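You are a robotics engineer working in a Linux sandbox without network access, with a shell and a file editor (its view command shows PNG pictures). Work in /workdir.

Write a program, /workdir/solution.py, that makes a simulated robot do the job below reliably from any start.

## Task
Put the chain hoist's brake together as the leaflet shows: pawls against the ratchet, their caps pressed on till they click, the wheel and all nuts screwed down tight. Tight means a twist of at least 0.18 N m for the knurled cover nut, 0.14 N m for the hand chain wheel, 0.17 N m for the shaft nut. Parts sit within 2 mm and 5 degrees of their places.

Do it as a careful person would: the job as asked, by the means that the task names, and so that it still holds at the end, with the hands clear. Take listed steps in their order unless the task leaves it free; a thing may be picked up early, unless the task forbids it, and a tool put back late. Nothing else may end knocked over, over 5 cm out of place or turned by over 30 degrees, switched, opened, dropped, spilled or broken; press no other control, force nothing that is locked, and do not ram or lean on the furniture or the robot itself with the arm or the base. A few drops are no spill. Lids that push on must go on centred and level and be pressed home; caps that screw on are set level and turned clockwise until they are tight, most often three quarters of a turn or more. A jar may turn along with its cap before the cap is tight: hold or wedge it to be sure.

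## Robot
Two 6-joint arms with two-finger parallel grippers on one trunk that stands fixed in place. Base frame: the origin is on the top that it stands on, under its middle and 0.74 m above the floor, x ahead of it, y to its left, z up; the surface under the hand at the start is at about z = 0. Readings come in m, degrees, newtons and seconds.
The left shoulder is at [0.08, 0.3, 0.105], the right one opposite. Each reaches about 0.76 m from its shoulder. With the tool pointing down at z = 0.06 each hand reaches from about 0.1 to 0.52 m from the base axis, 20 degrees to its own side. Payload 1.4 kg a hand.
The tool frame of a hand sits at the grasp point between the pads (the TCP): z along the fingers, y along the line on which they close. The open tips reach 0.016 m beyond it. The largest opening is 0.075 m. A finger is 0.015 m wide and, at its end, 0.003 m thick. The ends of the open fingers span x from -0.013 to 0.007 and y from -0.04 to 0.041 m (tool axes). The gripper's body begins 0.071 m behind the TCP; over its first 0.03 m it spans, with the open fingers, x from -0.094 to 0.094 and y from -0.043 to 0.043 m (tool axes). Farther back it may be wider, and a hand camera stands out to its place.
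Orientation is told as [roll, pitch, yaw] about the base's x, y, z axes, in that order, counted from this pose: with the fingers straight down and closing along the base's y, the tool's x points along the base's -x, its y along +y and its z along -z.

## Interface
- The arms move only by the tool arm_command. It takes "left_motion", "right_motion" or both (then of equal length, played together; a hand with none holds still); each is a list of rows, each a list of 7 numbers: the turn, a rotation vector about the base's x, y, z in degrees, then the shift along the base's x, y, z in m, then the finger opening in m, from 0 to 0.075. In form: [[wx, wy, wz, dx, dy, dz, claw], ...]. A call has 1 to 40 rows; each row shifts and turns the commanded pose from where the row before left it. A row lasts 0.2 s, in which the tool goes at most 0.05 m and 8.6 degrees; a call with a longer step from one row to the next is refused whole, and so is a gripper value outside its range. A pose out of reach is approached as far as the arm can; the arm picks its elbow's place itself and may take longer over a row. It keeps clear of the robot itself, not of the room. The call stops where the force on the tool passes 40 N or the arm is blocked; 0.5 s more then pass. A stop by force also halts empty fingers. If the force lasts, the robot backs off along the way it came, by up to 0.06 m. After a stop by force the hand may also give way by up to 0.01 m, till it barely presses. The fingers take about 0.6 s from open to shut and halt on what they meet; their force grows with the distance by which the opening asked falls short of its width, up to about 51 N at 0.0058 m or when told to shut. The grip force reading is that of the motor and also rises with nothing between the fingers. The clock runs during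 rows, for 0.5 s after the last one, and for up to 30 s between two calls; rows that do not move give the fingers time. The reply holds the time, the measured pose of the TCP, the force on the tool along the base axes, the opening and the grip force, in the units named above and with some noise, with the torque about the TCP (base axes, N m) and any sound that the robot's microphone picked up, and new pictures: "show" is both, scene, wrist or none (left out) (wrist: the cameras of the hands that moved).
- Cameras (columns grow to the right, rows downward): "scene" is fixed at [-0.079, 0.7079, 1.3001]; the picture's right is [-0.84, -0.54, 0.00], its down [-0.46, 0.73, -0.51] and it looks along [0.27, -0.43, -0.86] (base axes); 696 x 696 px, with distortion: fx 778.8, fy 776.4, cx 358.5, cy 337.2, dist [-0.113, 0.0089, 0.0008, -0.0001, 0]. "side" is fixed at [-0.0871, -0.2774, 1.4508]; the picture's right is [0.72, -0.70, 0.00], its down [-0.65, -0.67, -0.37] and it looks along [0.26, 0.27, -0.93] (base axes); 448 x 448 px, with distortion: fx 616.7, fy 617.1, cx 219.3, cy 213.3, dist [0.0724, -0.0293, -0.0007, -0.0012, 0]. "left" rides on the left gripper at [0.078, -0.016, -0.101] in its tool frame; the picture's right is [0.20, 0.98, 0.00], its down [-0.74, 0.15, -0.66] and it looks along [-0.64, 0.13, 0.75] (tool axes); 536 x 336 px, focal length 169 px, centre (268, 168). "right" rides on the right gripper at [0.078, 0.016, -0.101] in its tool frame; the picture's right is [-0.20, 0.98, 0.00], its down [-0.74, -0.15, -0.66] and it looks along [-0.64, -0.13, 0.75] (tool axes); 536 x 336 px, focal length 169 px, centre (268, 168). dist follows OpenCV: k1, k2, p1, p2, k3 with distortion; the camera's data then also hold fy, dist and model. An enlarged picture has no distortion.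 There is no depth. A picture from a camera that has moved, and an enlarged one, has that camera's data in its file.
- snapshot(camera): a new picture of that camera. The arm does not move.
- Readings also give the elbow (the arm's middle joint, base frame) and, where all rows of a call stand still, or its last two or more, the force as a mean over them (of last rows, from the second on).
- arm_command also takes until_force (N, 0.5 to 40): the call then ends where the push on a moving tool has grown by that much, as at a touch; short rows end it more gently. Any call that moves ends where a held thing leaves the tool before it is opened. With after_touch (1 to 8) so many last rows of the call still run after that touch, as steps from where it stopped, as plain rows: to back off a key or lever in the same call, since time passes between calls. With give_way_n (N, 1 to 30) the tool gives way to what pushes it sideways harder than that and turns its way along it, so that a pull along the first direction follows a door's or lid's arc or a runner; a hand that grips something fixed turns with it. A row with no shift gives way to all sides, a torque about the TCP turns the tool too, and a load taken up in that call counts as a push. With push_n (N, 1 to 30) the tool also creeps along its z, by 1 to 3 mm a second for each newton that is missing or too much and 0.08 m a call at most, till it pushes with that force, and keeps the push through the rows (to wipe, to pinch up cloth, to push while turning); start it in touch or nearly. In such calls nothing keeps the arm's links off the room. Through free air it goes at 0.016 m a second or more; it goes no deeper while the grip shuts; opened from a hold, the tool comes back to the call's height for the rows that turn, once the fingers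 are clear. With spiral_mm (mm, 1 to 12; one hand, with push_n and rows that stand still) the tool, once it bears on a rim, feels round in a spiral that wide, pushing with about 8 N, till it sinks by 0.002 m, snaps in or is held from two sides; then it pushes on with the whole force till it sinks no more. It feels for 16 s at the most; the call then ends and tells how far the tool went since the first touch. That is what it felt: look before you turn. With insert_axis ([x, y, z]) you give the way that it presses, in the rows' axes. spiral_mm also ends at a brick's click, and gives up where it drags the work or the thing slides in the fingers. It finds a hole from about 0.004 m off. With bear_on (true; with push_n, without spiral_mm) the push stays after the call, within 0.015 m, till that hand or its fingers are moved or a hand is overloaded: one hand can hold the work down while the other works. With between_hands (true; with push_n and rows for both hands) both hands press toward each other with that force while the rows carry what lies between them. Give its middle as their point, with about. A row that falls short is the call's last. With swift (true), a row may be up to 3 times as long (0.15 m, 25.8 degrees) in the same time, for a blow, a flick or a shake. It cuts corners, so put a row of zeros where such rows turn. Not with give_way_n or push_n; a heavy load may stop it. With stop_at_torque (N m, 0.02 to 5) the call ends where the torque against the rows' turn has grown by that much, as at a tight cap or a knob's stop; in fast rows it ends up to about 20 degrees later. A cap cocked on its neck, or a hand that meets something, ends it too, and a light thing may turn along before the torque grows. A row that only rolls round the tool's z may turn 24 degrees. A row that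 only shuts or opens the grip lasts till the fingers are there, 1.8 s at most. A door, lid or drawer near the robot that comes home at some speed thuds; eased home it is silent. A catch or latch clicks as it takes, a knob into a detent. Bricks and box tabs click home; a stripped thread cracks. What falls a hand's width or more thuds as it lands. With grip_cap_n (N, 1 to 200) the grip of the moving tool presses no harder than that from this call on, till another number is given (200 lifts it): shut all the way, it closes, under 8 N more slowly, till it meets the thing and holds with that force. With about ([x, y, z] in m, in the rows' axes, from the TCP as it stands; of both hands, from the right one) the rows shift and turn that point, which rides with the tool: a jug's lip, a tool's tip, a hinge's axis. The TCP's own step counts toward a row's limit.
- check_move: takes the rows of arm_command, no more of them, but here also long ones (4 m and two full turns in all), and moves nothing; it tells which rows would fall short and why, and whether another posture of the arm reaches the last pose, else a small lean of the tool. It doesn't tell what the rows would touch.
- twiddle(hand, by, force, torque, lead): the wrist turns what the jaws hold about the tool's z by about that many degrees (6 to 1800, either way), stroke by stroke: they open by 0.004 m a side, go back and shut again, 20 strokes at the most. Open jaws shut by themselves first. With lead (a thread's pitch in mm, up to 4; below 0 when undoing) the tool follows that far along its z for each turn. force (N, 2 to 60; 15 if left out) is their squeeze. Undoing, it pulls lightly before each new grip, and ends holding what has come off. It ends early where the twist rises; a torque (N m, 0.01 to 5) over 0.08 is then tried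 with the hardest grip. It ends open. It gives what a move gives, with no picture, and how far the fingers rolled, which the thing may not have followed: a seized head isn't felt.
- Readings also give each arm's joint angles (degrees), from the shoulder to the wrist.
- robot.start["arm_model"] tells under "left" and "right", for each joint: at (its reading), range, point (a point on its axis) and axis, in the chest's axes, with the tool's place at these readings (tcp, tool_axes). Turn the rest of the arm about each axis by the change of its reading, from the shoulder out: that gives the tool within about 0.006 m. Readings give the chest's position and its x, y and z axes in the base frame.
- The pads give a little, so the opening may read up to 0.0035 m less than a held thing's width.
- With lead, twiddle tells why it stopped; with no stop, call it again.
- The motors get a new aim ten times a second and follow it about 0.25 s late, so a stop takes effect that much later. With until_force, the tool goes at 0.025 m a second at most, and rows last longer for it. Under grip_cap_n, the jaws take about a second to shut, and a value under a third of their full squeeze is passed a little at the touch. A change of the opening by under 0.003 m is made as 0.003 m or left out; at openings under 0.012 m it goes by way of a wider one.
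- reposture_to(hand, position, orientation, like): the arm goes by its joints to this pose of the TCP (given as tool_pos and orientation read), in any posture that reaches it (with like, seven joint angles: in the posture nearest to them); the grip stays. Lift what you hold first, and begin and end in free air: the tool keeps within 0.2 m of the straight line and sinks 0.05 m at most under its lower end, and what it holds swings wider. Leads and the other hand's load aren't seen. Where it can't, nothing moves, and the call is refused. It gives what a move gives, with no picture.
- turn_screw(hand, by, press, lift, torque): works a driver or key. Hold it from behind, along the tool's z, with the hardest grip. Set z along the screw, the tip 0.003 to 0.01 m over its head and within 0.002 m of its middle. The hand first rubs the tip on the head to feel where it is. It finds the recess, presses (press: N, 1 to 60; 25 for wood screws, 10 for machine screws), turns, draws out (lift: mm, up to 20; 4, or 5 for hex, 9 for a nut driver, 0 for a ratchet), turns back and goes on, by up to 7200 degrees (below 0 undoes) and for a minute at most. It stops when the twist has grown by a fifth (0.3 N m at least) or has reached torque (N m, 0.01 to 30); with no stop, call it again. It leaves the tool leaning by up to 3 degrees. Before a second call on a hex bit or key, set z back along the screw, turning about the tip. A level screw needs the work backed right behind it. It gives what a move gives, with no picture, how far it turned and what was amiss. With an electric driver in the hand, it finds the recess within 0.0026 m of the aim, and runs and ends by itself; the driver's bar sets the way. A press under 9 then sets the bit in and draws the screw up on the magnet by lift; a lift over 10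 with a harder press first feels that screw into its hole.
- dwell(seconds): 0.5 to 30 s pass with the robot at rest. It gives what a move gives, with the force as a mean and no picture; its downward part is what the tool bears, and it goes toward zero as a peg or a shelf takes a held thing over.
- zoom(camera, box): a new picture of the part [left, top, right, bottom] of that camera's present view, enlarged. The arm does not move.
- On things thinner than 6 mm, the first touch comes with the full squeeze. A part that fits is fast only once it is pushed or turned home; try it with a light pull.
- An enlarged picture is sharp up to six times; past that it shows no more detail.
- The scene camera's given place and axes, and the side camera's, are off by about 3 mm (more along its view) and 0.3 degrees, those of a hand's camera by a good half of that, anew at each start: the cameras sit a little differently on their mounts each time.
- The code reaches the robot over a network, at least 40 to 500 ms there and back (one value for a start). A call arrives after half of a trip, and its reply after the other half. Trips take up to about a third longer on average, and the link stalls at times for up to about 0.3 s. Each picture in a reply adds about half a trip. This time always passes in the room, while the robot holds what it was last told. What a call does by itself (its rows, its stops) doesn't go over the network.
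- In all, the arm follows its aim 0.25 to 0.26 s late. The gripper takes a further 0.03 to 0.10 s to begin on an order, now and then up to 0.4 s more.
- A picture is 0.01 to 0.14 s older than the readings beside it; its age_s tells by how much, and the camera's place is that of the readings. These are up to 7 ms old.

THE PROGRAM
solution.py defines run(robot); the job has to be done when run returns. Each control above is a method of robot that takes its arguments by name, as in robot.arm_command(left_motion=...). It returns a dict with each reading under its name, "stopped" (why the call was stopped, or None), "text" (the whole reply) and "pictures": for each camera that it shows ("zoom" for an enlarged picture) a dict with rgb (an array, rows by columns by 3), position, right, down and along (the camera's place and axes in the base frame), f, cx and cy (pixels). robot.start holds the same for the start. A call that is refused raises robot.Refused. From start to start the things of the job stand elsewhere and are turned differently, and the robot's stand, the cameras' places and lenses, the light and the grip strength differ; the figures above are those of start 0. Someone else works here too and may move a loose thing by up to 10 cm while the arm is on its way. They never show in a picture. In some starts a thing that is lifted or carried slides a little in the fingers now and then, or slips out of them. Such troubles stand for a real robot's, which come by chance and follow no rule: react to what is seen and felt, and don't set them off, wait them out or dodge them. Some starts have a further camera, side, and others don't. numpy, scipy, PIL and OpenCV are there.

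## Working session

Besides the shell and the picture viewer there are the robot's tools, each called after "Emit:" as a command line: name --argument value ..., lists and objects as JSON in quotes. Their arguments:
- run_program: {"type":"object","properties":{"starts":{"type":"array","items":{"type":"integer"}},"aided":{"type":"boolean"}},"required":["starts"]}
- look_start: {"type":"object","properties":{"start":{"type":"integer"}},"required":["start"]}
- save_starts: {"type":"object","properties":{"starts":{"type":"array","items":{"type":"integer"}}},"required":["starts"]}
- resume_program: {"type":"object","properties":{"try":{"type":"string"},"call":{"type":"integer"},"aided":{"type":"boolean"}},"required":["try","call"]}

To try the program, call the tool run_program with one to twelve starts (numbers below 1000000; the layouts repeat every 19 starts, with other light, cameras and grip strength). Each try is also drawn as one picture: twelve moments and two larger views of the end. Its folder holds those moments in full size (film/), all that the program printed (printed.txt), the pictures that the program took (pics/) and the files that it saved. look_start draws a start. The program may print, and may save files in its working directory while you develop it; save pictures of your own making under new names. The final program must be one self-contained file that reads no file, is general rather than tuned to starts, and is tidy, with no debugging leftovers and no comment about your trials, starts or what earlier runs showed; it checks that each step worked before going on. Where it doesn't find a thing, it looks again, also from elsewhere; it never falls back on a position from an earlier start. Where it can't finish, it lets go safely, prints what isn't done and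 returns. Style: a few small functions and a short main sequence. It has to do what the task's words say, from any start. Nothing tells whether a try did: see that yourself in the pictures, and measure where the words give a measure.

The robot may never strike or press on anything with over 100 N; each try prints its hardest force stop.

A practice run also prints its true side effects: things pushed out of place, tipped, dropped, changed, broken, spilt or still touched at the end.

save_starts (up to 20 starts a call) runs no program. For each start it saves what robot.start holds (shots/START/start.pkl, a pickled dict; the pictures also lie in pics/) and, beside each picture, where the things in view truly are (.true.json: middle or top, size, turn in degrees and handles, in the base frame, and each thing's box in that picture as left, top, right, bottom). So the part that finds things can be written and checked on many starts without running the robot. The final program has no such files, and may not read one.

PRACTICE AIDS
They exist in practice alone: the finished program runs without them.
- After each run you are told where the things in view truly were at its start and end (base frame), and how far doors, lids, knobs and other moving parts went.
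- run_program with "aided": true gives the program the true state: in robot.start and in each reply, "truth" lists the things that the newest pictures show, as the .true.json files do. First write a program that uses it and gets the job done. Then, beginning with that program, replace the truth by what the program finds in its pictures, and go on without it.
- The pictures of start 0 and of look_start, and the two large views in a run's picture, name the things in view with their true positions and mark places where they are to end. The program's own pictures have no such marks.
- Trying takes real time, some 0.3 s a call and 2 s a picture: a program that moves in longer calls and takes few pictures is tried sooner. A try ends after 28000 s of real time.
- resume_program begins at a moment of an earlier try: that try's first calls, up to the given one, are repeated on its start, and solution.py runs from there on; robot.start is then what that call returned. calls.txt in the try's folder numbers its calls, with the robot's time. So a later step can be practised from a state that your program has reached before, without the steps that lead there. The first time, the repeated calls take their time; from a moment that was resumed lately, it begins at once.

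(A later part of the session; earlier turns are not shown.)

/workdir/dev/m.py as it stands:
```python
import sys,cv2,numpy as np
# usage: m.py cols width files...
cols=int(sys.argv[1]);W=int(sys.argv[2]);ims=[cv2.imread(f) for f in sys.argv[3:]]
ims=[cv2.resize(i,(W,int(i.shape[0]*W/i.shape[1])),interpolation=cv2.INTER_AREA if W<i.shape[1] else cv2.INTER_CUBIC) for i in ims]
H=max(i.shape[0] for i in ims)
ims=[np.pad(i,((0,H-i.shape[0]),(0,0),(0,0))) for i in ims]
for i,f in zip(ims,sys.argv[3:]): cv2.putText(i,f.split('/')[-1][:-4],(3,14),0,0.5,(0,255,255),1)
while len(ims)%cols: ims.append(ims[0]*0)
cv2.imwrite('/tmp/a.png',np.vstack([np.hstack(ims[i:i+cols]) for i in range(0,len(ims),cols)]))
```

```bash
cd /workdir; sed -n 120,267p src/b_models.py; cat src/i_main.py
```

```text
def pawl_model():
    angle = np.radians(np.linspace(55.5, 317, 30))
    corners = [*8.8 * np.c_[np.cos(angle), np.sin(angle)], (20.4, 6.9), (23, 25.4)]
    return [Prism(corners, 0, 8, tint=BLUE), bore(4.3, 0, 8)]


def ratchet_model():
    teeth = np.stack([circle(29.4, corners=24), circle(26.5, corners=24, phase=0.5)], 1).reshape(-1, 2)
    return [Prism(teeth, 0, 6, tint=STEEL), bore(16, 0, 6)]


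def hexagon(flats, bottom, top):
    return Prism(circle(flats / np.sqrt(3), corners=6, phase=30), bottom, top, tint=STEEL)


@dataclass(eq=False)
class Kind:
    """What a part looks like and how it is held: by faces so far apart, about a level, with the tips so high,
    from these sides and so far off its middle. After a fall it may be tipped by one of the falls."""
    name: str
    model: list
    width: float
    level: float
    tips: float
    yaws: np.ndarray = field(default_factory=lambda: np.arange(0, 360, 10))
    period: float = 0
    offsets: np.ndarray = 0
    falls: tuple = ()

    @property
    def height(self):
        return max(solid.top for solid in self.model)

    @property
    def radius(self):
        return max(norm(solid.corners, axis=1).max() for solid in self.model)

    @property
    def hole(self):
        return max(solid.radius for solid in self.model if not solid.opaque)

    @property
    def round(self):
        return len(self.yaws) > 6

    @property
    def room(self):
        return [solid for solid in self.model if solid.opaque]

    @property
    def footprint(self):
        return np.vstack([np.insert(solid.rim[::4], 2, 0, 1) for solid in self.model])

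    @property
    def body(self):
        """Points inside it, and their tint."""
        solid = next(solid for solid in self.model if solid.tint)
        return solid.face - [0, 0, min(4, (solid.top - solid.bottom) / 2)], solid.tint

    @property
    def turns(self):
        return np.arange(0, self.period or 1, 12 if self.radius > 60 else 90)

    @property
    def stances(self):
        """The ways in which it may lie on a place."""
        flat = range(0, self.period, 45) if self.period else [0] if self.round else [0, 30]
        poses = np.array([turn("z", yaw) @ fall @ shift(z=-self.height / 2) for fall in (shift(), *self.falls)
                          for yaw in (range(0, 360, 45 if self.period else 30) if abs(fall[2, 2]) < 0.5 else flat)])
        return shift(z=-self.lowest(poses)) @ poses

    def bounds(self, pose):
        return apply(pose, np.vstack([self.footprint, self.footprint + [0, 0, self.height]]))

    def lowest(self, pose):
        return self.bounds(pose)[..., 2].min(-1)

    def place(self, pose):
        """The place under its middle on which it lies."""
        return shift(*apply(pose, np.array([0, 0, self.height / 2]))[:2], self.lowest(pose))


@dataclass(eq=False)
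class Fixture:
    """What a thing that stays in its place looks like, the room that it takes up, and how it may be turned."""
    name: str
    model: list
    room: list
    radius: float
    turns: np.ndarray


FLATS = np.arange(30, 360, 60)
SIDE, BACK = turn("y", 90), turn("y", 180)
MECHANISM = hoist_model()
HUB = Kind("brake hub", [rod(26, 0, 6, tint=STEEL), rod(11, 6, 16.2), bore(7.2, 0, 17.8)], 22, 12, 7.5)
DISC = Kind("friction disc", ring(26, 3, 11.4, BROWN), 52, 1.5, -1.5)
BUSH = Kind("bronze bush", ring(14.9, 6, 11.25, BRASS), 29.8, 3.5, 0.5)
RATCHET = Kind("ratchet ring", ratchet_model(), 58.5, 3.5, 0.5, falls=[BACK])
PAWL = Kind("pawl", pawl_model(), 17.6, 5, 1, np.array([43, 30, 17, 223, 210, 197]), 360,
            falls=[BACK, *SIDE @ turn("z", [47, -123])])
CAP = Kind("pawl cap", [rod(7.45, 0, 10.5, rims=["bottom"], tint=RED), rod(6.2, 11.9, 12, rims=["top"]),
                        bore(3.1, 0, 7)], 14.9, 8, 3, falls=[SIDE, BACK])
FLANGE = circle(54.12, corners=12)
WHEEL = Kind("hand chain wheel", [hexagon(30.35, 24.85, 39), bore(7, 25, 39), Prism(FLANGE, 10.4, 13.4),
                                  Prism(FLANGE, 21.85, 24.85, tint=STEEL)], 30, 34, 29, FLATS + 60)
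WASHER = Kind("check washer", ring(13, 4, 5.2, STEEL), 26, 2.2, 0)
SHAFT_NUT = Kind("shaft nut", [hexagon(24, 0, 11), bore(5.25, 0, 11)], 24, 6.5, 1.5, FLATS, falls=[SIDE])
GUARD = Kind("wheel guard", [Prism(rectangle(87.8, 26.85), 14.3, 17, tint=ORANGE), bore(4.8, 14.3, 17, POST),
                             bore(4.8, 14.3, 17, -POST), Prism(rectangle(60, 26.85), 0, 14.3, ["bottom"])],
             54, 11, 4, np.tile([0, 180], 3), 180, np.repeat([0, -45, 45], 2))
COVER_NUT = Kind("knurled cover nut", [rod(13.5, 3, 13, tint=BRASS), rod(8.9, 0, 3, rims=["bottom"]),
                                       bore(4.25, 0, 13)], 27, 8.5, 3, falls=[SIDE, BACK])
ON_REST = [(HUB, shift(-85, -45, 21)), (BUSH, shift(-5, -45, 21)), (WASHER, shift(70, -45, 21)),
           (DISC, shift(-88, 45, 21)), (DISC, shift(-2, 45, 21)), (RATCHET, shift(87, 45, 21))]
ON_TABLE = [GUARD, WHEEL, PAWL, PAWL, CAP, CAP, COVER_NUT, COVER_NUT, SHAFT_NUT]

STAND = [Prism(rectangle(75, 100), 0, 23), rod(64, 23, 80, rims=[]), rod(28, 59, 68, 119), bore(17, 59, 68, 119)]
RAILS = [Prism(rectangle(125, 85), 0, 12), Prism(rectangle(115, 11, y=45), 12, 21),
         Prism(rectangle(115, 6, y=-45), 12, 21)]
HOOK, WALL = Prism(rectangle(45, 10, 60), 0, 70), Prism(rectangle(10, 1000, 530), 0, 900)
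HOIST = Fixture("hoist", MECHANISM + STAND, [*MECHANISM, *STAND[:3], HOOK, WALL], 130, np.arange(-80, 81, 10))
REST = Fixture("parts rest", RAILS + [solid.placed(pose) for kind, pose in ON_REST for solid in kind.model], RAILS, 150,
               np.arange(0, 360, 8))
LEAFLET = Fixture("leaflet", [Wire([(0, -210, 3), (0, 210, 3), (150, 210, 260), (150, -210, 260), (0, -210, 3)],
                                   [30, 22, 30, 22], PAPER)],
                  [Prism(rectangle(100 - 12.5 * k, 210, 100 + 12.5 * k), 43 * k, 43 * k + 43) for k in range(6)], 260,
                  np.arange(-72, 73, 6))


@dataclass(eq=False)
class Part:
    """A part or a fixture, and where it was last seen. One that has gone astray may lean, and on anything."""
    kind: Kind
    pose: np.ndarray
    fitted: bool = False
    astray: bool = False

    def solids(self):
        if lean_of(self.pose) > 5:
            points = self.kind.bounds(self.pose)
            return [Prism(hull(points[:, :2]), points[:, 2].min(), points[:, 2].max())]
        return [solid.placed(self.pose) for solid in self.kind.room]

    def screens(self, margin):
        return [solid.planes - [0, 0, 0, margin] for solid in self.solids()]
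# ---------------------------------------------------------------- the job

@dataclass(eq=False)
class Step:
    """A part's seat on the plate, and heights above that seat: of its pin's tip, of where it comes to rest before
    it is pressed or screwed, down to which it hangs free round the pin, and from which it slides on by itself.
    A pawl is put on short by its swing."""
    kind: Kind
    skill: callable
    seat: np.ndarray
    clear: float
    rest: float = 0
    free: float = np.inf
    guided: float = 0
    pitch: float = 0
    swing: float = 0

    @property
    def rise(self):
        return self.clear + 11

    @property
    def sweeps(self):
        return (120, 90) if self.pitch else (0,)

    def goal(self, bench):
        return bench.hoist @ shift(z=PLATE) @ self.seat


BRAKE = [Step(HUB, slide_on, shift(), 72),
         Step(DISC, slide_on, shift(z=6), 66, free=15),
         Step(BUSH, slide_on, shift(z=9), 63, free=12),
         Step(RATCHET, slide_on, shift(z=9), 63, free=10),
         Step(DISC, slide_on, shift(z=15), 57, free=6)]
PAWLS = [Step(PAWL, engage_pawl, turn("z", side) @ shift(STUD, 0, 8) @ turn("z", 86), 15.5, swing=5.5)
         for side in (0, 180)]
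CAPS = [Step(CAP, press_cap, shift(side * STUD, 0, 16), 7.5, rest=2) for side in (1, -1)]
DRIVE = [Step(WHEEL, screw_on, shift(z=19), 53, rest=12, guided=45, pitch=4),
         Step(WASHER, slide_on, shift(z=59), 13),
         Step(SHAFT_NUT, screw_on, shift(z=63), 9, rest=8.5, pitch=1.4),
         Step(GUARD, slide_on, shift(z=62) @ turn("z", 90), 11),
         *(Step(COVER_NUT, screw_on, shift(0, side * POST, 79), 8, rest=8, pitch=1.3) for side in (1, -1))]
STEPS = BRAKE + PAWLS + CAPS + DRIVE


def sits_right(bench, carry, step, arm=None):
    offset = bench.find_on_pin(carry, 0, [5, 5, 5, .5, .5, .7] if step.swing else [1, 1, 8, .5, .5, 2], arm)
    if offset is None or offset[2, 3] > 1.9:
        return False
    return not step.swing or abs(yaw_of(offset) - step.swing + 0.3) < 2.5


def check_seat(bench, carry, step, arm=None):
    """Makes sure that a part that has been let go sits in its place, if need be by a look from elsewhere."""
    part = carry.part
    if not (sits_right(bench, carry, step, arm) or sits_right(bench, carry, step)):
        raise Trouble(f"the {step.kind.name} does not sit right")
    part.pose = turned_like(carry.goal, part.pose)
    part.fitted, bench.carry = True, None
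    trace("DONE", None, None, bench, step)


def empty_hand(bench):
    """Leaves a held part on its pin if it is on it, else on the table."""
    carry, step = bench.carry, bench.step
    on_pin = norm(carry.pose[:2, 3] - step.goal(bench)[:2, 3]) < 12 and carry.height < step.clear - 1
    if carry.held and not on_pin:
        set_aside(bench, carry)
    else:
        let_go(carry)


def recover(bench, step):
    """Finds the part again after a mishap, and gives it if it is on its pin."""
    carry, seat = bench.carry, step.goal(bench)[:2, 3]
    if carry is None:
        return None
    empty_hand(bench)
    if norm(carry.goal[:2, 3] - seat) < 1 and norm(carry.part.pose[:2, 3] - seat) < 45:
        for height, doubt in ((step.rest, 2), (step.clear / 2, step.clear / 3)):
            if bench.find_on_pin(carry, height, [4, 4, 20, 1.5, 1.5, doubt]) is not None:
                return carry.part
    find_again(bench, carry.part)
    return None


def fit_part(bench, step):
    bench.step = step
    on_pin = recover(bench, step)
    if not bench.all_of(step.kind):
        bench.parts.append(Part(step.kind, bench.hoist))
        find_again(bench, bench.parts[-1])
    carry = grip_on_pin(bench, step, on_pin) if on_pin else fetch(bench, step)
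    step.skill(bench, carry, step)
    check_seat(bench, carry, step, carry.arm)
    return carry


def persist(tries, action, bench, *details):
    """Does something, and tries again after a mishap."""
    while True:
        try:
            return action(bench, *details)
        except (Trouble, bench.robot.Refused) as trouble:
            trace(f"TROUBLE {trouble}", None, None, bench, *details)
            tries -= 6 if isinstance(trouble, Lost) else 1
            if tries <= 0:
                raise
            print(f"Mishap: {trouble}.")


def check_again(bench, carry, step):
    """Puts a fitted part right if later work has moved it."""
    carry.part.fitted, bench.carry = False, carry
    try:
        check_seat(bench, carry, step)
    except Trouble as trouble:
        trace(f"TROUBLE {trouble}", None, None, bench, step)
        return persist(12, fit_part, bench, step)
    return carry


def clear_hands(bench):
    try:
        if bench.carry:
            empty_hand(bench)
        bench.make_way()
    except (Trouble, bench.robot.Refused) as trouble:
        print(f"The hands are not clear: {trouble}.")


def run(robot):
    bench, done = Bench(robot), {}
    try:
        persist(2, survey, bench)
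        for step in BRAKE + PAWLS + CAPS:
            done[step] = persist(12, fit_part, bench, step)
        for step in PAWLS:
            done[step] = check_again(bench, done.pop(step), step)
        for step in DRIVE:
            done[step] = persist(12, fit_part, bench, step)
    except (Trouble, robot.Refused) as trouble:
        print(f"Stopped: {trouble}. Not done: {', '.join(step.kind.name for step in STEPS if step not in done)}.")
    clear_hands(bench)
```

```bash
cd /workdir; python3 dev/m.py 2 696 runs/048_start322/pics/041_scene.png runs/048_start322/pics/398_scene.png runs/048_start322/pics/535_scene.png runs/048_start322/pics/635_scene.png; sed -n 345,375p runs/048_start322/calls.txt | tr '\n' ';'; echo; sed -n 478,500p runs/048_start322/calls.txt | tr '\n' ';'; echo; sed -n 575,600p runs/048_start322/calls.txt | tr '\n' ';'
```

```text
345 436.9 s zoom;346 446.1 s arm_command;347 446.2 s check_move;348 446.3 s check_move;349 446.4 s check_move;350 453.5 s arm_command;351 453.6 s zoom;352 455.2 s arm_command;353 456.4 s arm_command;354 457.6 s arm_command;355 458.4 s arm_command;356 459.6 s arm_command;357 460.6 s arm_command;358 464.0 s arm_command;359 465.6 s arm_command;360 472.9 s arm_command;361 473.0 s snapshot;362 473.6 s zoom;363 489.5 s arm_command;364 489.6 s zoom;365 506.1 s arm_command;366 514.5 s arm_command;367 514.6 s zoom;368 529.5 s check_move;369 529.6 s check_move;370 529.8 s check_move;371 533.1 s arm_command;372 533.2 s zoom;373 534.4 s arm_command;374 535.2 s arm_command;375 536.2 s arm_command;
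478 671.8 s arm_command;479 672.6 s arm_command;480 673.5 s arm_command;481 674.5 s arm_command;482 675.7 s arm_command;483 675.8 s zoom;484 676.1 s zoom;485 676.5 s check_move;486 682.0 s arm_command;487 682.1 s check_move;488 687.5 s arm_command;489 688.3 s arm_command;490 689.5 s arm_command;491 694.3 s arm_command;492 694.4 s snapshot;493 695.1 s zoom;494 706.9 s arm_command;495 706.9 s zoom;496 714.8 s arm_command;497 714.9 s zoom;498 719.7 s check_move;499 728.2 s check_move;500 729.1 s arm_command;
575 819.5 s arm_command;576 819.6 s zoom;577 821.0 s arm_command;578 821.8 s arm_command;579 823.0 s arm_command;580 823.1 s zoom;581 824.4 s arm_command;582 825.7 s arm_command;583 827.1 s arm_command;584 828.1 s arm_command;585 829.3 s arm_command;586 830.5 s arm_command;587 831.7 s arm_command;588 837.8 s arm_command;589 837.9 s snapshot;590 838.6 s zoom;591 848.0 s arm_command;592 848.1 s zoom;593 857.5 s arm_command;594 864.0 s arm_command;595 864.1 s zoom;596 866.7 s check_move;597 868.0 s arm_command;598 868.0 s zoom;599 869.4 s arm_command;600 870.2 s arm_command;
```

View /tmp/a.png

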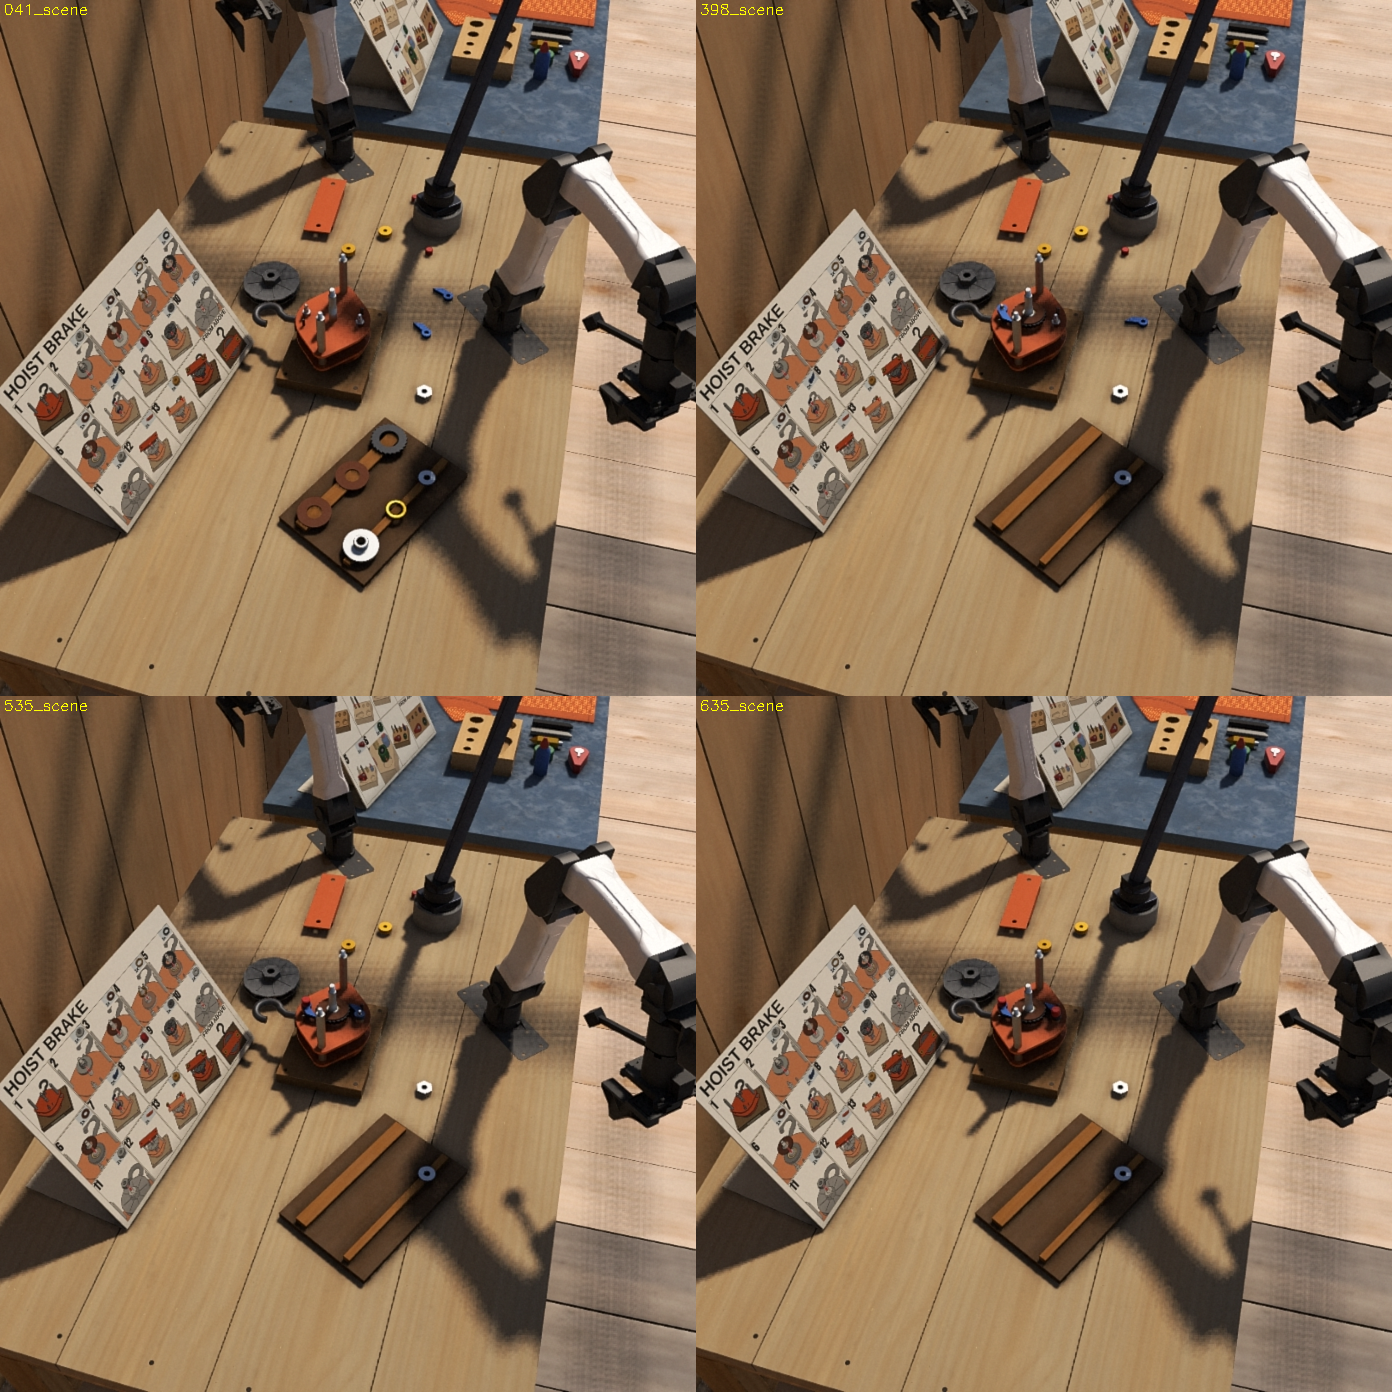

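```bash
cd /workdir; python3 dev/build.py; cat dev/driver.py; cat src/a_geom.py | sed -n 75,129p
```

```text
import sys; sys.path.insert(0,'/workdir/dev')
import dbg, core
def run(robot):
    core.run(dbg.begin(robot))

def lean_of(pose):
    return np.degrees(np.arccos(np.clip(pose[..., 2, 2], -1, 1)))


def levelled(pose):
    return shift(*pose[:3, 3]) @ turn("z", yaw_of(pose))


def turned_like(pose, other):
    """The pose, turned about its own z to match the other."""
    return pose @ turn("z", yaw_of(inv(pose) @ other))


# ---------------------------------------------------------------- kinematics

DOWN = np.diag([-1.0, 1, -1, 1])
LOWEST = np.array([-140, -88, 24, -88, -88, -118])
HIGHEST = np.array([140, 118, 175, 88, 88, 118])
UPPER_ARM, FOREARM, WRIST, HAND = 264, (245, 60), 74, (-44, 0, -166.3)


def chain(joints):
    """Frames of shoulder, elbow, wrist, hand and tool, counted from the arm's foot."""
    swing, lift, bend, pitch, lean, roll = np.moveaxis(joints, -1, 0)
    shoulder = shift(z=105) @ turn("z", swing) @ shift(20) @ turn("y", lift)
    elbow = shoulder @ shift(z=UPPER_ARM) @ turn("y", bend - 90)
    wrist = elbow @ shift(FOREARM[0], 0, FOREARM[1]) @ turn("y", pitch - 90)
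    hand = wrist @ shift(z=-WRIST) @ turn("x", lean) @ turn("z", roll)
    return shoulder, elbow, wrist, hand, hand @ shift(*HAND) @ DOWN


def solve(tool):
    """Joint angles for tool poses counted from the arm's foot. For a pose that is too far, the arm is straight."""
    hand = tool @ DOWN @ shift(*-np.array(HAND))
    x, y, z = np.moveaxis(hand[..., :3, 3], -1, 0)
    swing = np.arctan2(y, x)
    rest = turn("z", -np.degrees(swing)) @ hand
    tip = np.arctan2(rest[..., 0, 2], rest[..., 2, 2])
    lean = -np.arcsin(rest[..., 1, 2].clip(-1, 1))
    roll = np.arctan2(rest[..., 1, 0], rest[..., 1, 1])
    out, up = np.hypot(x, y) - 20 + WRIST * np.sin(tip), z - 105 + WRIST * np.cos(tip)
    fore = np.hypot(*FOREARM)
    cosine = (out ** 2 + up ** 2 - UPPER_ARM ** 2 - fore ** 2) / (2 * UPPER_ARM * fore)
    knee = np.arccos(cosine.clip(-1, 1))
    lift = np.arctan2(out, up) - np.arctan2(fore * np.sin(knee), UPPER_ARM + fore * np.cos(knee))
    bend = knee + np.arctan2(FOREARM[1], FOREARM[0])
    return np.degrees(np.stack([swing, lift, bend, np.pi + tip - lift - bend, lean, roll], -1))


def leeway(joints):
    """How far the joints are from their limits."""
    return np.minimum(joints - LOWEST, HIGHEST - joints).min(-1)
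```

```bash
cd /workdir; cat src/h_skills.py
```

```text
# ---------------------------------------------------------------- handling

def shut(carry):
    carry.arm.jaws(0)
    if not carry.held:
        raise Trouble(f"the {carry.part.kind.name} is not between the fingers")


def grip(bench, carry, on_pin=False):
    """Closes the hand on a part that lies about or sits on its pin."""
    def locate(doubt):
        if on_pin:
            bench.gauge(arm, screens=part.screens(1))
        else:
            bench.sight(arm, part, doubt)

    arm, part, kind = carry.arm, carry.part, carry.part.kind
    bench.carry = carry
    bench.bad_grips.append((arm, part.pose @ carry.grasp))
    bench.travel(arm, arm.highest(part.pose @ carry.grasp, 50), kind.width + 30)
    locate(7)
    above = shift(z=np.ptp(kind.bounds(part.pose)[:, 2]) - kind.tips + 4)
    arm.move(arm.highest(above @ part.pose @ carry.grasp, 8), opening=kind.width + 2 * MARGIN)
    arm.settle(above @ part.pose @ carry.grasp, 2)
    locate(1.5)
    arm.settle(above @ part.pose @ carry.grasp, 1.2)
    arm.move(part.pose @ carry.grasp, pace=4)
    shut(carry)
    carry.grasp = inv(part.pose) @ arm.tool
    carry.grasp = carry.grasp @ shift(y=inv(carry.grasp)[1, 3])
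    trace("grip", arm)


def take(bench, carry):
    grip(bench, carry)
    carry.arm.move(carry.arm.highest(carry.arm.aim(), 30), pace=12)
    bench.check_grasp(carry)
    bench.bad_grips.clear()


def release(carry):
    """Takes the strain off the arm, so that it does not spring, and opens the hand a little."""
    arm = carry.arm
    if carry.held:
        arm.move(carry.tool(max(carry.height, -0.5), carry.yaw), pace=4)
    if arm.opening == 0:
        carry.part.pose = levelled(carry.pose)
    arm.jaws(max(arm.width, carry.part.kind.width + MARGIN))


def let_go(carry):
    release(carry)
    carry.arm.move(carry.arm.highest(carry.arm.tool, 40), pace=15)


def creep(carry, floor, free=np.inf):
    """Goes down with a light push till the part bears or is at the floor. Above free, it is kept centred."""
    arm, height = carry.arm, carry.height
    while carry.held:
        wanted = max(height - (10 if height > free + 10 else 3.5), floor - 2)
        if height > free:
            arm.trim(0.4)
            arm.move(carry.tool(wanted), pace=4)
        else:
            arm.move(shift(z=wanted - (inv(carry.goal) @ arm.aim() @ inv(carry.grasp))[2, 3]) @ arm.aim(), pace=1.8)
        trace(f"creep {(inv(carry.goal) @ carry.pose)[:3, 3]} {arm.reply[arm.side + '_contact_force']}")
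        if carry.height > height - 1 or wanted <= floor - 2:
            return carry.height
        height = carry.height
    raise Trouble(f"the {carry.part.kind.name} came out of the hand")


def put_down(bench, carry):
    """Sets a held part on the table."""
    bench.travel(carry.arm, carry.arm.highest(carry.tool(0), 25))
    creep(carry, -8, 6)
    let_go(carry)
    carry.part.pose[2, 3], carry.part.astray = 0, False
    bench.carry = None


def pull(bench, carry):
    """Pulls a part over the table with the fingertips."""
    arm, part, way = carry.arm, carry.part, shift(*(carry.goal - carry.part.pose)[:2, 3])
    bench.carry = carry
    bench.travel(arm, arm.highest(part.pose @ carry.grasp, 50), OPEN)
    bench.sight(arm, part, 7)
    arm.jaws(carry.opening)
    arm.settle(shift(z=part.kind.height) @ part.pose @ carry.grasp, 1.5)
    arm.move(shift(z=-1) @ part.pose @ carry.grasp, pace=6)
    arm.move(way @ arm.aim(), pace=8)
    arm.move(arm.highest(shift(*-0.1 * way[:2, 3]) @ arm.aim(), 40), pace=10)
    part.pose = way @ part.pose
    trace("pulled", arm)
    find_again(bench, part)


def set_aside(bench, carry):
    """Lets a held part go close above a free place on the table."""
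    kind, solids = carry.part.kind, bench.solids(carry.part)
    carry.goal = landing(carry.arm, kind, carry.grasp, free_spots(kind, solids, carry.pose, 60), solids)[1]
    bench.travel(carry.arm, carry.arm.highest(carry.tool(0), 25))
    carry.arm.settle(carry.tool(0), 1.5)
    let_go(carry)


def fetch(bench, step):
    """Brings a part for a step to above its seat, by way of the table where one grip will not do."""
    def best(planner, *details, limit=np.inf):
        parts = bench.all_of(step.kind)
        ways = [way for part in parts for way in planner(bench.arms, part, bench.solids(part), *details)]
        return bench.first_allowed(way for way in best_first(ways) if way.cost < limit)

    for _ in range(6):
        if carry := best(carries, step.goal(bench), step.rise, step.sweeps, limit=9):
            trace(f"FETCH {step.kind.name} {carry.arm.side} {carry.cost:.1f} tilt {180 - lean_of(carry.grasp):.0f} sweep {carry.sweep}")
            take(bench, carry)
            bench.travel(carry.arm, carry.arm.highest(carry.tool(step.clear), 11))
            return carry
        if carry := best(relays, step.goal(bench), step.rise, step.sweeps):
            trace(f"RELAY {step.kind.name} {carry.arm.side} {carry.cost:.1f} {carry.goal[:2, 3]}")
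            take(bench, carry)
            put_down(bench, carry)
        elif carry := best(turnovers):
            trace(f"TURNOVER {step.kind.name} {carry.arm.side} {carry.cost:.1f} {lean_of(carry.part.pose):.0f} to {lean_of(carry.goal):.0f} {carry.goal[:3, 3]}")
            take(bench, carry)
            set_aside(bench, carry)
            find_again(bench, carry.part)
        elif carry := best(topples) or best(pulls):
            trace(f"PULL {step.kind.name} {carry.arm.side} {carry.cost:.1f} {carry.goal[:2, 3]}")
            pull(bench, carry)
        else:
            break
    bench.bad_grips.clear()
    for part in bench.all_of(step.kind):
        find_again(bench, part)
    raise Trouble(f"there is no way to grip the {step.kind.name}")


def grip_on_pin(bench, step, part):
    """Takes hold again of a part that is on its pin."""
    for _ in range(2):
        ways = carries(bench.arms, part, bench.solids(part), step.goal(bench), step.rise, step.sweeps)
        ways = [way for way in ways if step.swing or abs(yaw_of(inv(way.goal) @ part.pose)) < 30]
        if carry := bench.first_allowed(ways):
            trace(f"REGRIP {step.kind.name} {carry.arm.side} {carry.cost:.1f} tilt {180 - lean_of(carry.grasp):.0f}")
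            grip(bench, carry, on_pin=True)
            bench.check_grasp(carry)
            return carry
        bench.bad_grips.clear()
    raise Trouble(f"there is no way to grip the {step.kind.name} on its pin")


def regrip(carry, height, yaw):
    """Opens the hand and closes it again at another height and turn."""
    arm = carry.arm
    arm.jaws(carry.part.kind.width + 14)
    arm.follow(carry.tool(height, np.linspace(carry.yaw, yaw, 13)[1:]))
    if norm(difference(arm.aim(), arm.tool)[3:]) > 1.5:
        arm.trim(0.8)
        arm.move(carry.tool(height, yaw))
    shut(carry)


def align(bench, carry, height, bias):
    """Centres the held part over its seat by pictures. Its distance from the camera is the least sure, and is
    taken as greater by the bias."""
    arm = carry.arm
    bench.check_grasp(carry)
    for hand in bench.arms:
        hand.heard = ""
    ray = apply(inv(carry.pose), arm.camera()[:3, 3])[:2]
    carry.grasp = shift(*bias * ray / norm(ray)) @ carry.grasp
    for _ in range(4):
        arm.settle(carry.tool(height), 1)
        before = carry.pose
        bench.gauge(arm, screens=Part(carry.part.kind, levelled(before)).screens(1))
        if norm(difference(before, carry.pose)[3:]) < 0.6:
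            break
    trace(f"aligned {untwist(inv(carry.goal) @ carry.pose)}", arm)


def let_slide(bench, carry, step):
    """Lets a part that binds on its pin find its own way down, takes it again, and gives its new height."""
    height = carry.height
    release(carry)
    for guess in (step.rest, height):
        offset = bench.find_on_pin(carry, guess, [2, 2, 12, .5, .5, 3], carry.arm)
        if offset is not None:
            regrip(carry, offset[2, 3], yaw_of(offset))
            return carry.height
    raise Trouble(f"the {step.kind.name} binds on its pin")


def feel_round(carry, width):
    """Feels for the hole in a spiral. Gives the height down to which the part was pushed, and whether it sank in."""
    sank, height = not carry.arm.bear_down(8, spiral_mm=width), carry.height
    trace(f"spiral {untwist(inv(carry.goal) @ carry.pose)}", carry.arm)
    if not sank:
        carry.arm.relax()
        trace(f"relaxed {untwist(inv(carry.goal) @ carry.pose)}", carry.arm)
    return height, sank


def sink(bench, carry, step, width):
    """Takes a part down as far as it goes, and gives that height. On a rim, the hand feels round for the hole."""
    for _ in range(4):
        height, sank = creep(carry, step.rest, step.free), False
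        if height > max(step.rest + 2, step.guided):
            height, sank = feel_round(carry, width)
        elif height > step.rest + 2:
            height = let_slide(bench, carry, step)
        if height < step.rest + 2 or not (sank and carry.centred):
            break
    return height


def lower(bench, carry, step, bias=0):
    """Lowers a part over its pin to where it comes to rest."""
    for width in (3.5, 4.5, 3, 6):
        if carry.height > step.clear:
            align(bench, carry, step.clear + 3, bias)
        if sink(bench, carry, step, width) < step.rest + 2 and carry.centred:
            return
        withdraw(carry, step)
    raise Trouble(f"the {step.kind.name} does not go over its pin")


def withdraw(carry, step):
    """Lifts the part off its pin, or from beside it."""
    arm = carry.arm
    if carry.centred:
        arm.move(carry.tool(carry.height + 1, carry.yaw), pace=4)
    arm.move(arm.highest(arm.aim(), step.clear + 10 - carry.height), pace=8)
    arm.command = arm.reading


# ---------------------------------------------------------------- the ways of fitting a part

def slide_on(bench, carry, step):
    lower(bench, carry, step)
    let_go(carry)


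def engage_pawl(bench, carry, step):
    """Puts a pawl on clear of the teeth and swings it against them."""
    lower(bench, carry, step)
    arm = carry.arm
    arm.move(carry.tool(-0.5, carry.yaw), pace=4)
    bench.measure_grasp(carry)
    for _ in range(3):
        if abs(step.swing - carry.yaw) > 0.4:
            arm.move(arm.aim() @ inv(carry.grasp) @ turn("z", step.swing - carry.yaw) @ carry.grasp, swing=2)
    trace(f"swung {untwist(inv(carry.goal) @ carry.pose)}")
    let_go(carry)


def press_cap(bench, carry, step):
    """Sets a cap on its stud and presses it ever harder till it clicks."""
    lower(bench, carry, step)
    for force in (12, 20, 30, 30):
        if carry.held and not bench.clicked:
            carry.arm.bear_down(force, 1.6)
            trace(f"pressed {force} {untwist(inv(carry.goal) @ carry.pose)} {carry.arm.heard}", carry.arm)
    carry.arm.relax()
    let_go(carry)
    if not bench.clicked:
        raise Trouble("the pawl cap does not click")


def stroke(carry, height, pitch, start, torque, swing):
    """Turns the part clockwise along its thread, and tells whether it ran free."""
    yaws = np.linspace(start, -carry.sweep, 13)[1:]
    free = carry.arm.follow(carry.tool(height + pitch * (yaws - start) / 360, yaws), stop_at_torque=torque, swing=swing)
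    trace(f"stroke {free} {untwist(inv(carry.goal) @ carry.pose)} {carry.arm.reply[carry.arm.side + '_torque']}", carry.arm)
    return free


def is_caught(carry):
    """Tries with a light pull whether the part is on its thread."""
    arm, before, start = carry.arm, carry.height, carry.arm.tool
    arm.move(shift(z=7) @ start, pace=2)
    trace(f"pulled {before:.1f} {carry.height - before:.1f} {arm.reply[arm.side + '_contact_force']}", arm)
    caught = carry.height < before + 3.2 and carry.held
    if caught:
        arm.move(start)
    return caught


def start_thread(bench, carry, step):
    """Sets a part on its thread and turns it till it has caught."""
    if carry.height < step.rest + 2 and is_caught(carry):
        return
    for bias in (0, 0, 1, -1, 2, -2):
        if carry.height < step.clear + 5:
            withdraw(carry, step)
        carry.arm.follow(carry.tool(carry.height, np.linspace(carry.yaw, 0, 9)))
        lower(bench, carry, step, bias)
        stroke(carry, min(carry.height, step.rest) - 1.5, step.pitch, carry.yaw, 0.3, 5)
        if is_caught(carry):
            return
    withdraw(carry, step)
    raise Trouble(f"the {step.kind.name} does not catch on its thread")


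def screw_on(bench, carry, step):
    """Screws a part down, stroke by stroke, till it has twice withstood more than the twist that is asked for."""
    height = min(carry.height, step.rest - step.pitch * carry.sweep / 360)
    start_thread(bench, carry, step)
    free = True
    for _ in range(50):
        start = min(0, (carry.yaw - 10) % 60 - 50)
        regrip(carry, height, start)
        stopped, free = not free, stroke(carry, height, step.pitch, start, *((0.25, 6) if free else (0.35, 1.5)))
        if stopped and not free and carry.yaw > start - 15:
            let_go(carry)
            return
        height = max(0, height + step.pitch * (carry.yaw - start) / 360)
    raise Trouble(f"the {step.kind.name} does not get tight")
```

```bash
cd /workdir; cp dev/driver.py solution.py; cat dev/dbg.py | head -90
```

```text
import pickle,time,os,sys
from core import *
import core
np.set_printoptions(precision=2,suppress=True,linewidth=170)
HOISTS={**{k:(360,50,0) for k in (0,5,6,11,12,15,16,17)},**{k:(360,150,0) for k in (1,2,9)},3:(310,100,0),**{k:(360,-150,0) for k in (4,7,14)},8:(360,-100,0),13:(310,0,0),18:(360,200,-45),10:(355,140,-45)}
def layout(): return int(os.getcwd().split('start')[-1].split('_')[0])%19
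def hoist_pose(k): x,y,a=HOISTS[k];return shift(x,y)@turn('z',a)
def tp(p,yaw,tilt): return shift(*p)@turn('z',yaw)@turn('y',-tilt)@DOWN
def draw(view,model,pose,k=1,col=(0,255,0),im=None):
    if im is None: im=cv2.resize((255*(view.rgb/255)**0.7).astype(np.uint8),None,fx=k,fy=k,interpolation=cv2.INTER_CUBIC)
    P,t=outline(model,pose,view);uv=view.pixels(apply(pose,P))
    for u,v in (uv[view.shows(uv)]+0.5)*k-0.5: cv2.circle(im,(int(u*8),int(v*8)),6,col,-1,cv2.LINE_AA,3)
    return im
def sheet(ims,cols,f='/tmp/a.png'):
    H=max(i.shape[0] for i in ims);W=max(i.shape[1] for i in ims)
    ims=[np.pad(i,((0,H-i.shape[0]),(0,W-i.shape[1]),(0,0))) for i in ims]
    while len(ims)%cols: ims.append(ims[0]*0)
    cv2.imwrite(f,np.vstack([np.hstack(ims[i:i+cols]) for i in range(0,len(ims),cols)])[...,::-1])
def jgo(arm,T,**k):
    q=arm.motors_for(T);assert leeway(q)>0,q
    n=int(np.abs(q-arm.motors).max()/4)+2
    return arm.run(np.linspace(arm.motors,q,n)[1:],**k)
def slim(v):
    return dict(rgb=v.rgb,f=v.lens[0,0],fy=v.lens[1,1],cx=v.lens[0,2],cy=v.lens[1,2]),v.pose,v.screens
KINDS={k.name:k for k in (HOIST,REST,LEAFLET,HUB,DISC,BUSH,RATCHET,PAWL,CAP,WHEEL,WASHER,SHAFT_NUT,GUARD,COVER_NUT)}
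def truth_pose(t):
    T=shift(*(np.array(t['centre'][:2])*1000),t['foot_top_z'][0]*1000)@turn('z',t['yaw'])
    return T@shift(-7.5,-8.2) if t['name']=='pawl' else T
def start_truth(s):
    import glob,json
    T={}
    for f in glob.glob(f'/workdir/shots/{s}/pics/*.true.json'):
        for t in json.load(open(f))['things']: T[t['name'],tuple(t['centre'])]=t
    return list(T.values())
class Rb:
    def __init__(s,k): s.start=pickle.load(open(f'/workdir/shots/{k}/start.pkl','rb'))
STD=('chest','time_s')+tuple(f'{a}_{b}' for a in ('left','right') for b in ('tool_pos','orientation','contact_force','torque','width','finger_force','joint','elbow','mean'))+('left joints allow','right joints allow')
def start_no(): return int(os.getcwd().split('start')[-1].split('_')[0])
class Spy:
    """counts calls, logs"""
    def __init__(s,robot,n=0): s.r=robot;s.start=robot.start;s.Refused=robot.Refused;s.n=n;s.truth=robot.start.get('truth');s.t=0
    def __getattr__(s,name):
        if name.startswith('__'): raise AttributeError(name)
        def f(**k):
            r=getattr(s.r,name)(**k);s.n+=1;s.t=r.get('time_s',s.t)
            if r.get('truth') and name!='arm_command': s.truth=r['truth']
            if name=='arm_command':
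                side='left' if 'left_motion' in k else 'right';m=np.array(k[side+'_motion'])
                extra=[l for l in r['text'].split('\n') if not l.startswith(STD)]
                print(s.n,s.t,side[0],len(m),(m[:,:6].sum(0)*[1,1,1,1e3,1e3,1e3]).round(1).tolist(),round(m[-1,6]*1e3,1),{a:b for a,b in k.items() if 'motion' not in a},'->',(np.array(r[side+'_tool_pos'])*1e3).round(1).tolist(),'F',r[side+'_contact_force'],'M',r[side+'_torque'],'w',round(r[side+'_width']*1e3,1),r[side+'_finger_force'],' '.join(extra)[:200],file=CALLS,flush=True)
            return r
        return f
LOG=CALLS=None;SPY=None
def begin(robot,n=0):
    global LOG,CALLS,SPY
    LOG=open('dev.txt','w');CALLS=open('moves.txt','w');os.makedirs('tr',exist_ok=True);SPY=Spy(robot,n);core.trace=trace_;return SPY
def log(*a): print(SPY.n,SPY.t,*a,file=LOG,flush=True);print('#',*a,file=CALLS,flush=True)
def trace_(what,arm=None,view=None,model=None,found=None,guess=None,*more):
    if view is None and model is not None:
        b=model
        if found is None and what!='SURVEYED': return log(what)
        if what=='SURVEYED':
            log(what,'hoist',b.hoist[:2,3],round(yaw_of(b.hoist),1));T=[t for t in SPY.start.get('truth') or []]
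            for p in b.parts:
                c=[(norm(truth_pose(t)[:2,3]-p.pose[:2,3]),t) for t in T if t['name']==p.kind.name]
                log('   ',p.kind.name,p.pose[:3,3],round(yaw_of(p.pose)),*([] if not c else ['err',p.pose[:2,3]-truth_pose(min(c,key=lambda x:x[0])[1])[:2,3]]))
        elif SPY.start.get('truth'):
            b.robot.snapshot(camera='scene');n=found.kind.name
            log(what,n,[(t['centre'],t['yaw'],t['tilt'],t['foot_top_z']) for t in SPY.truth if t['name']==n] if what!='DONE' else tru(b,n)+(tru(b,'pawl') if n=='pawl cap' else []))
        else: log(what,found.kind.name)
        if what.startswith('TROUBLE'):
            if b.carry: cv2.imwrite(f'tr/{SPY.n:04d}_TROUBLE_w.jpg',b.carry.arm.look(b.carry.pose[:3,3],70).rgb[...,::-1])
            p=SPY.start['pictures']['scene'];z=enlarge(b.robot,'scene',View(p),b.carry.pose[:3,3] if b.carry else b.hoist[:3,3],200)
            cv2.imwrite(f'tr/{SPY.n:04d}_TROUBLE_s.jpg',z.rgb[...,::-1])
        else: save(b,what if what=='SURVEYED' else str([i for i,s in enumerate(core.STEPS) if s is found][0]))
        return
    if view is None: return log(what,*([] if arm is None else [arm.side,'w',round(arm.width,1),arm.reply['stopped'] and arm.reply['stopped'][:70]]))
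    log(what,arm.side if arm else '',round(found.score,2),untwist(inv(guess)@found.pose),found.pose[:3,3],*[round(m,2) if isinstance(m,float) else m for m in more])
    cv2.imwrite(f'tr/{SPY.n:04d}_{what}.jpg',draw(view,model,found.pose)[...,::-1])
    if what!='exact': pickle.dump((what,slim(view),model,found,guess,arm and arm.motors,arm and arm.side,arm and arm.tool),open(f'tr/{SPY.n:04d}_{what}.pkl','wb'))
def peek(bench,name,point=None,radius=95,cams=('scene','side')):
    for c in cams:
        p=bench.pics[c];z=enlarge(bench.robot,c,View(p),bench.hoist[:3,3]+[0,0,120] if point is None else point,radius,p['dist'])
        cv2.imwrite(f'tr/{SPY.n:04d}_{name}_{c}.jpg',(255*(z['rgb'][...,::-1]/255)**0.7).astype(np.uint8))
    for t in SPY.truth or []:
        if norm(np.array(t['centre'][:2])*1e3-bench.hoist[:2,3])<100: log('  truth',t['name'],t['centre'],t['yaw'],t['tilt'],t['foot_top_z'])
def save(bench,name):
    r=bench.robot;bench.robot=None;fv=bench.first_views;bench.first_views={}
    for a in bench.arms: a.robot=None
    pickle.dump((bench,SPY.n),open(f'ck_{name}.pkl','wb'));print('CHECKPOINT',name,SPY.n,file=CALLS)
```

Emit:
run_program --starts '[322]'

```text
start 322: the program ran to its end; ended at 1655 s after 1003 calls; force stops 0; side effects: none; picture: runs/049_start322/film.png
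truly, at the start (base frame, m): brake hub middle [0.522, 0.569, 0.03], turned -162.0 degrees; friction disc middle [0.553, 0.485, 0.023], turned -162.0 degrees; friction disc middle [0.471, 0.458, 0.023], turned -162.0 degrees; bronze bush middle [0.446, 0.544, 0.024], turned -162.0 degrees; ratchet ring middle [0.387, 0.43, 0.024], turned -162.0 degrees; check washer middle [0.375, 0.521, 0.023], turned -162.0 degrees; pawl middle [0.2, 0.244, 0.004], turned -126.0 degrees; pawl middle [0.114, 0.187, 0.004], turned -113.0 degrees; wheel guard middle [0.18, -0.148, 0.009], turned -132.0 degrees; pawl cap middle [0.07, 0.074, 0.006], turned 98.0 degrees; knurled cover nut middle [0.207, -0.008, 0.007], turned 129.0 degrees; pawl cap middle [0.002, -0.08, 0.006], turned -55.0 degrees; knurled cover nut middle [0.116, -0.017, 0.007], turned -155.0 degrees; hand chain wheel middle [0.384, 0.008, 0.02], turned -65.0 degrees; shaft nut middle [0.277, 0.368, 0.006], turned -90.0 degrees; brake parts rest middle [0.455, 0.5, 0.011], turned -162.0 degrees
truly, at the end (base frame, m): brake hub middle [0.361, 0.205, 0.094], turned 154.0 degrees; friction disc middle [0.361, 0.205, 0.102], turned 154.0 degrees; friction disc middle [0.361, 0.204, 0.093], turned 138.0 degrees; bronze bush middle [0.361, 0.205, 0.097], turned 146.0 degrees; ratchet ring middle [0.361, 0.205, 0.097], turned 175.0 degrees; check washer middle [0.361, 0.205, 0.146], turned 144.0 degrees; pawl middle [0.393, 0.183, 0.097], turned 46.0 degrees; pawl middle [0.329, 0.227, 0.097], turned -132.0 degrees; wheel guard middle [0.36, 0.204, 0.156], turned 45.0 degrees; pawl cap middle [0.394, 0.172, 0.107], turned -147.0 degrees; knurled cover nut middle [0.41, 0.255, 0.171], turned -129.0 degrees; pawl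 cap middle [0.327, 0.238, 0.107], turned -49.0 degrees; knurled cover nut middle [0.311, 0.156, 0.171], turned -29.0 degrees; hand chain wheel middle [0.361, 0.205, 0.123], turned 5.0 degrees; shaft nut middle [0.361, 0.205, 0.153], turned -82.0 degrees; tool holder leaflet middle [-0.255, -0.579, 0.133], turned -135.0 degrees
Mishap: the shaft nut is not well in the hand.
```

```bash
cd /workdir; grep -n "FETCH\|RELAY\|PULL\|TROUBLE\|DONE\|TURNOVER" runs/049_start322/dev.txt; sed -n 1,200p runs/049_start322/dev.txt | grep -A22 SURVEYED; ls runs/049_start322
```

```text
46:36 47.7 FETCH brake hub left 2.1 tilt 30 sweep 0
83:88 121.5 DONE brake hub
84:89 121.5 FETCH friction disc left 1.7 tilt 25 sweep 0
109:127 162.9 DONE friction disc
110:128 162.9 FETCH bronze bush left 2.2 tilt 25 sweep 0
135:164 204.6 DONE bronze bush
136:165 204.6 FETCH ratchet ring left 1.6 tilt 25 sweep 0
161:203 244.4 DONE ratchet ring
162:204 244.4 FETCH friction disc left 2.7 tilt 30 sweep 0
186:250 294.8 DONE friction disc
187:251 294.8 FETCH pawl left 4.3 tilt 20 sweep 0
210:291 340.9 DONE pawl
211:295 350.6 PULL pawl right 6.8 [ 43.61 128.43]
217:316 432.9 FETCH pawl left 5.2 tilt 15 sweep 0
238:354 499.3 DONE pawl
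239:355 499.3 FETCH pawl cap left 2.3 tilt 30 sweep 0
259:394 548.1 DONE pawl cap
260:397 554.2 FETCH pawl cap right 7.8 tilt 45 sweep 0
281:441 608.2 DONE pawl cap
286:445 622.7 DONE pawl
291:448 626.6 DONE pawl
292:449 626.6 FETCH hand chain wheel left 2.4 tilt 30 sweep 120
333:544 787.5 DONE hand chain wheel
334:545 787.5 FETCH check washer left 1.8 tilt 25 sweep 0
353:581 826.2 DONE check washer
354:582 826.2 FETCH shaft nut left 2.7 tilt 25 sweep 120
358:595 842.5 TROUBLE the shaft nut is not well in the hand shaft nut
362:607 867.0 FETCH shaft nut left 2.7 tilt 25 sweep 120
401:720 1106.5 DONE shaft nut
402:721 1106.5 FETCH wheel guard left 3.1 tilt 25 sweep 0
422:761 1154.5 DONE wheel guard
423:762 1154.5 FETCH knurled cover nut left 3.6 tilt 30 sweep 120
461:881 1400.1 DONE knurled cover nut
462:882 1400.1 FETCH knurled cover nut left 3.9 tilt 30 sweep 120
506:1002 1649.0 DONE knurled cover nut
35 47.7 SURVEYED hoist [365.23 206.63] -44.8
35 47.7     hoist [365.23 206.63   0.  ] -45
35 47.7     leaflet [647.04 236.27   0.  ] -54
35 47.7     parts rest [459.23 502.21   0.  ] -162
35 47.7     brake hub [525.63 571.79  21.  ] -162
35 47.7     bronze bush [449.74 546.48  21.  ] -162
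35 47.7     check washer [378.59 522.76  21.  ] -162
35 47.7     friction disc [556.95 487.36  21.  ] -162
35 47.7     friction disc [475.36 460.16  21.  ] -162
35 47.7     ratchet ring [390.94 432.    21.  ] -162
35 47.7     wheel guard [ 186.55 -144.85    0.  ] 49
35 47.7     hand chain wheel [389.6   10.53   0.  ] 115
35 47.7     pawl [114.32 199.14   0.  ] -113
35 47.7     pawl [201.91 257.     0.  ] -126
35 47.7     pawl cap [75.87 76.46  0.  ] 8
35 47.7     pawl cap [  8.34 -77.47   0.  ] -8
35 47.7     knurled cover nut [212.66  -5.69   0.  ] 20
35 47.7     knurled cover nut [121.54 -14.61   0.  ] 22
35 47.7     shaft nut [281.39 369.81   0.  ] -149
36 47.7 FETCH brake hub left 2.1 tilt 30 sweep 0
38 68.7 sight left 0.85 [-0.18  0.04  0.15 -0.01 -3.58 -2.65] [524.5  575.19  18.35]
46 77.2 sight left 0.84 [-0.14  0.26 -0.01 -0.85  2.48  0.94] [527.03 573.18  21.94]
50 82.7 grip left w 20.7 None
calls.txt
ck_0.pkl
ck_1.pkl
ck_10.pkl
ck_11.pkl
ck_12.pkl
ck_13.pkl
ck_14.pkl
ck_2.pkl
ck_3.pkl
ck_4.pkl
ck_5.pkl
ck_6.pkl
ck_7.pkl
ck_8.pkl
ck_9.pkl
ck_SURVEYED.pkl
dev.txt
film
film.png
moves.txt
pics
printed.txt
solution.py
tr
```

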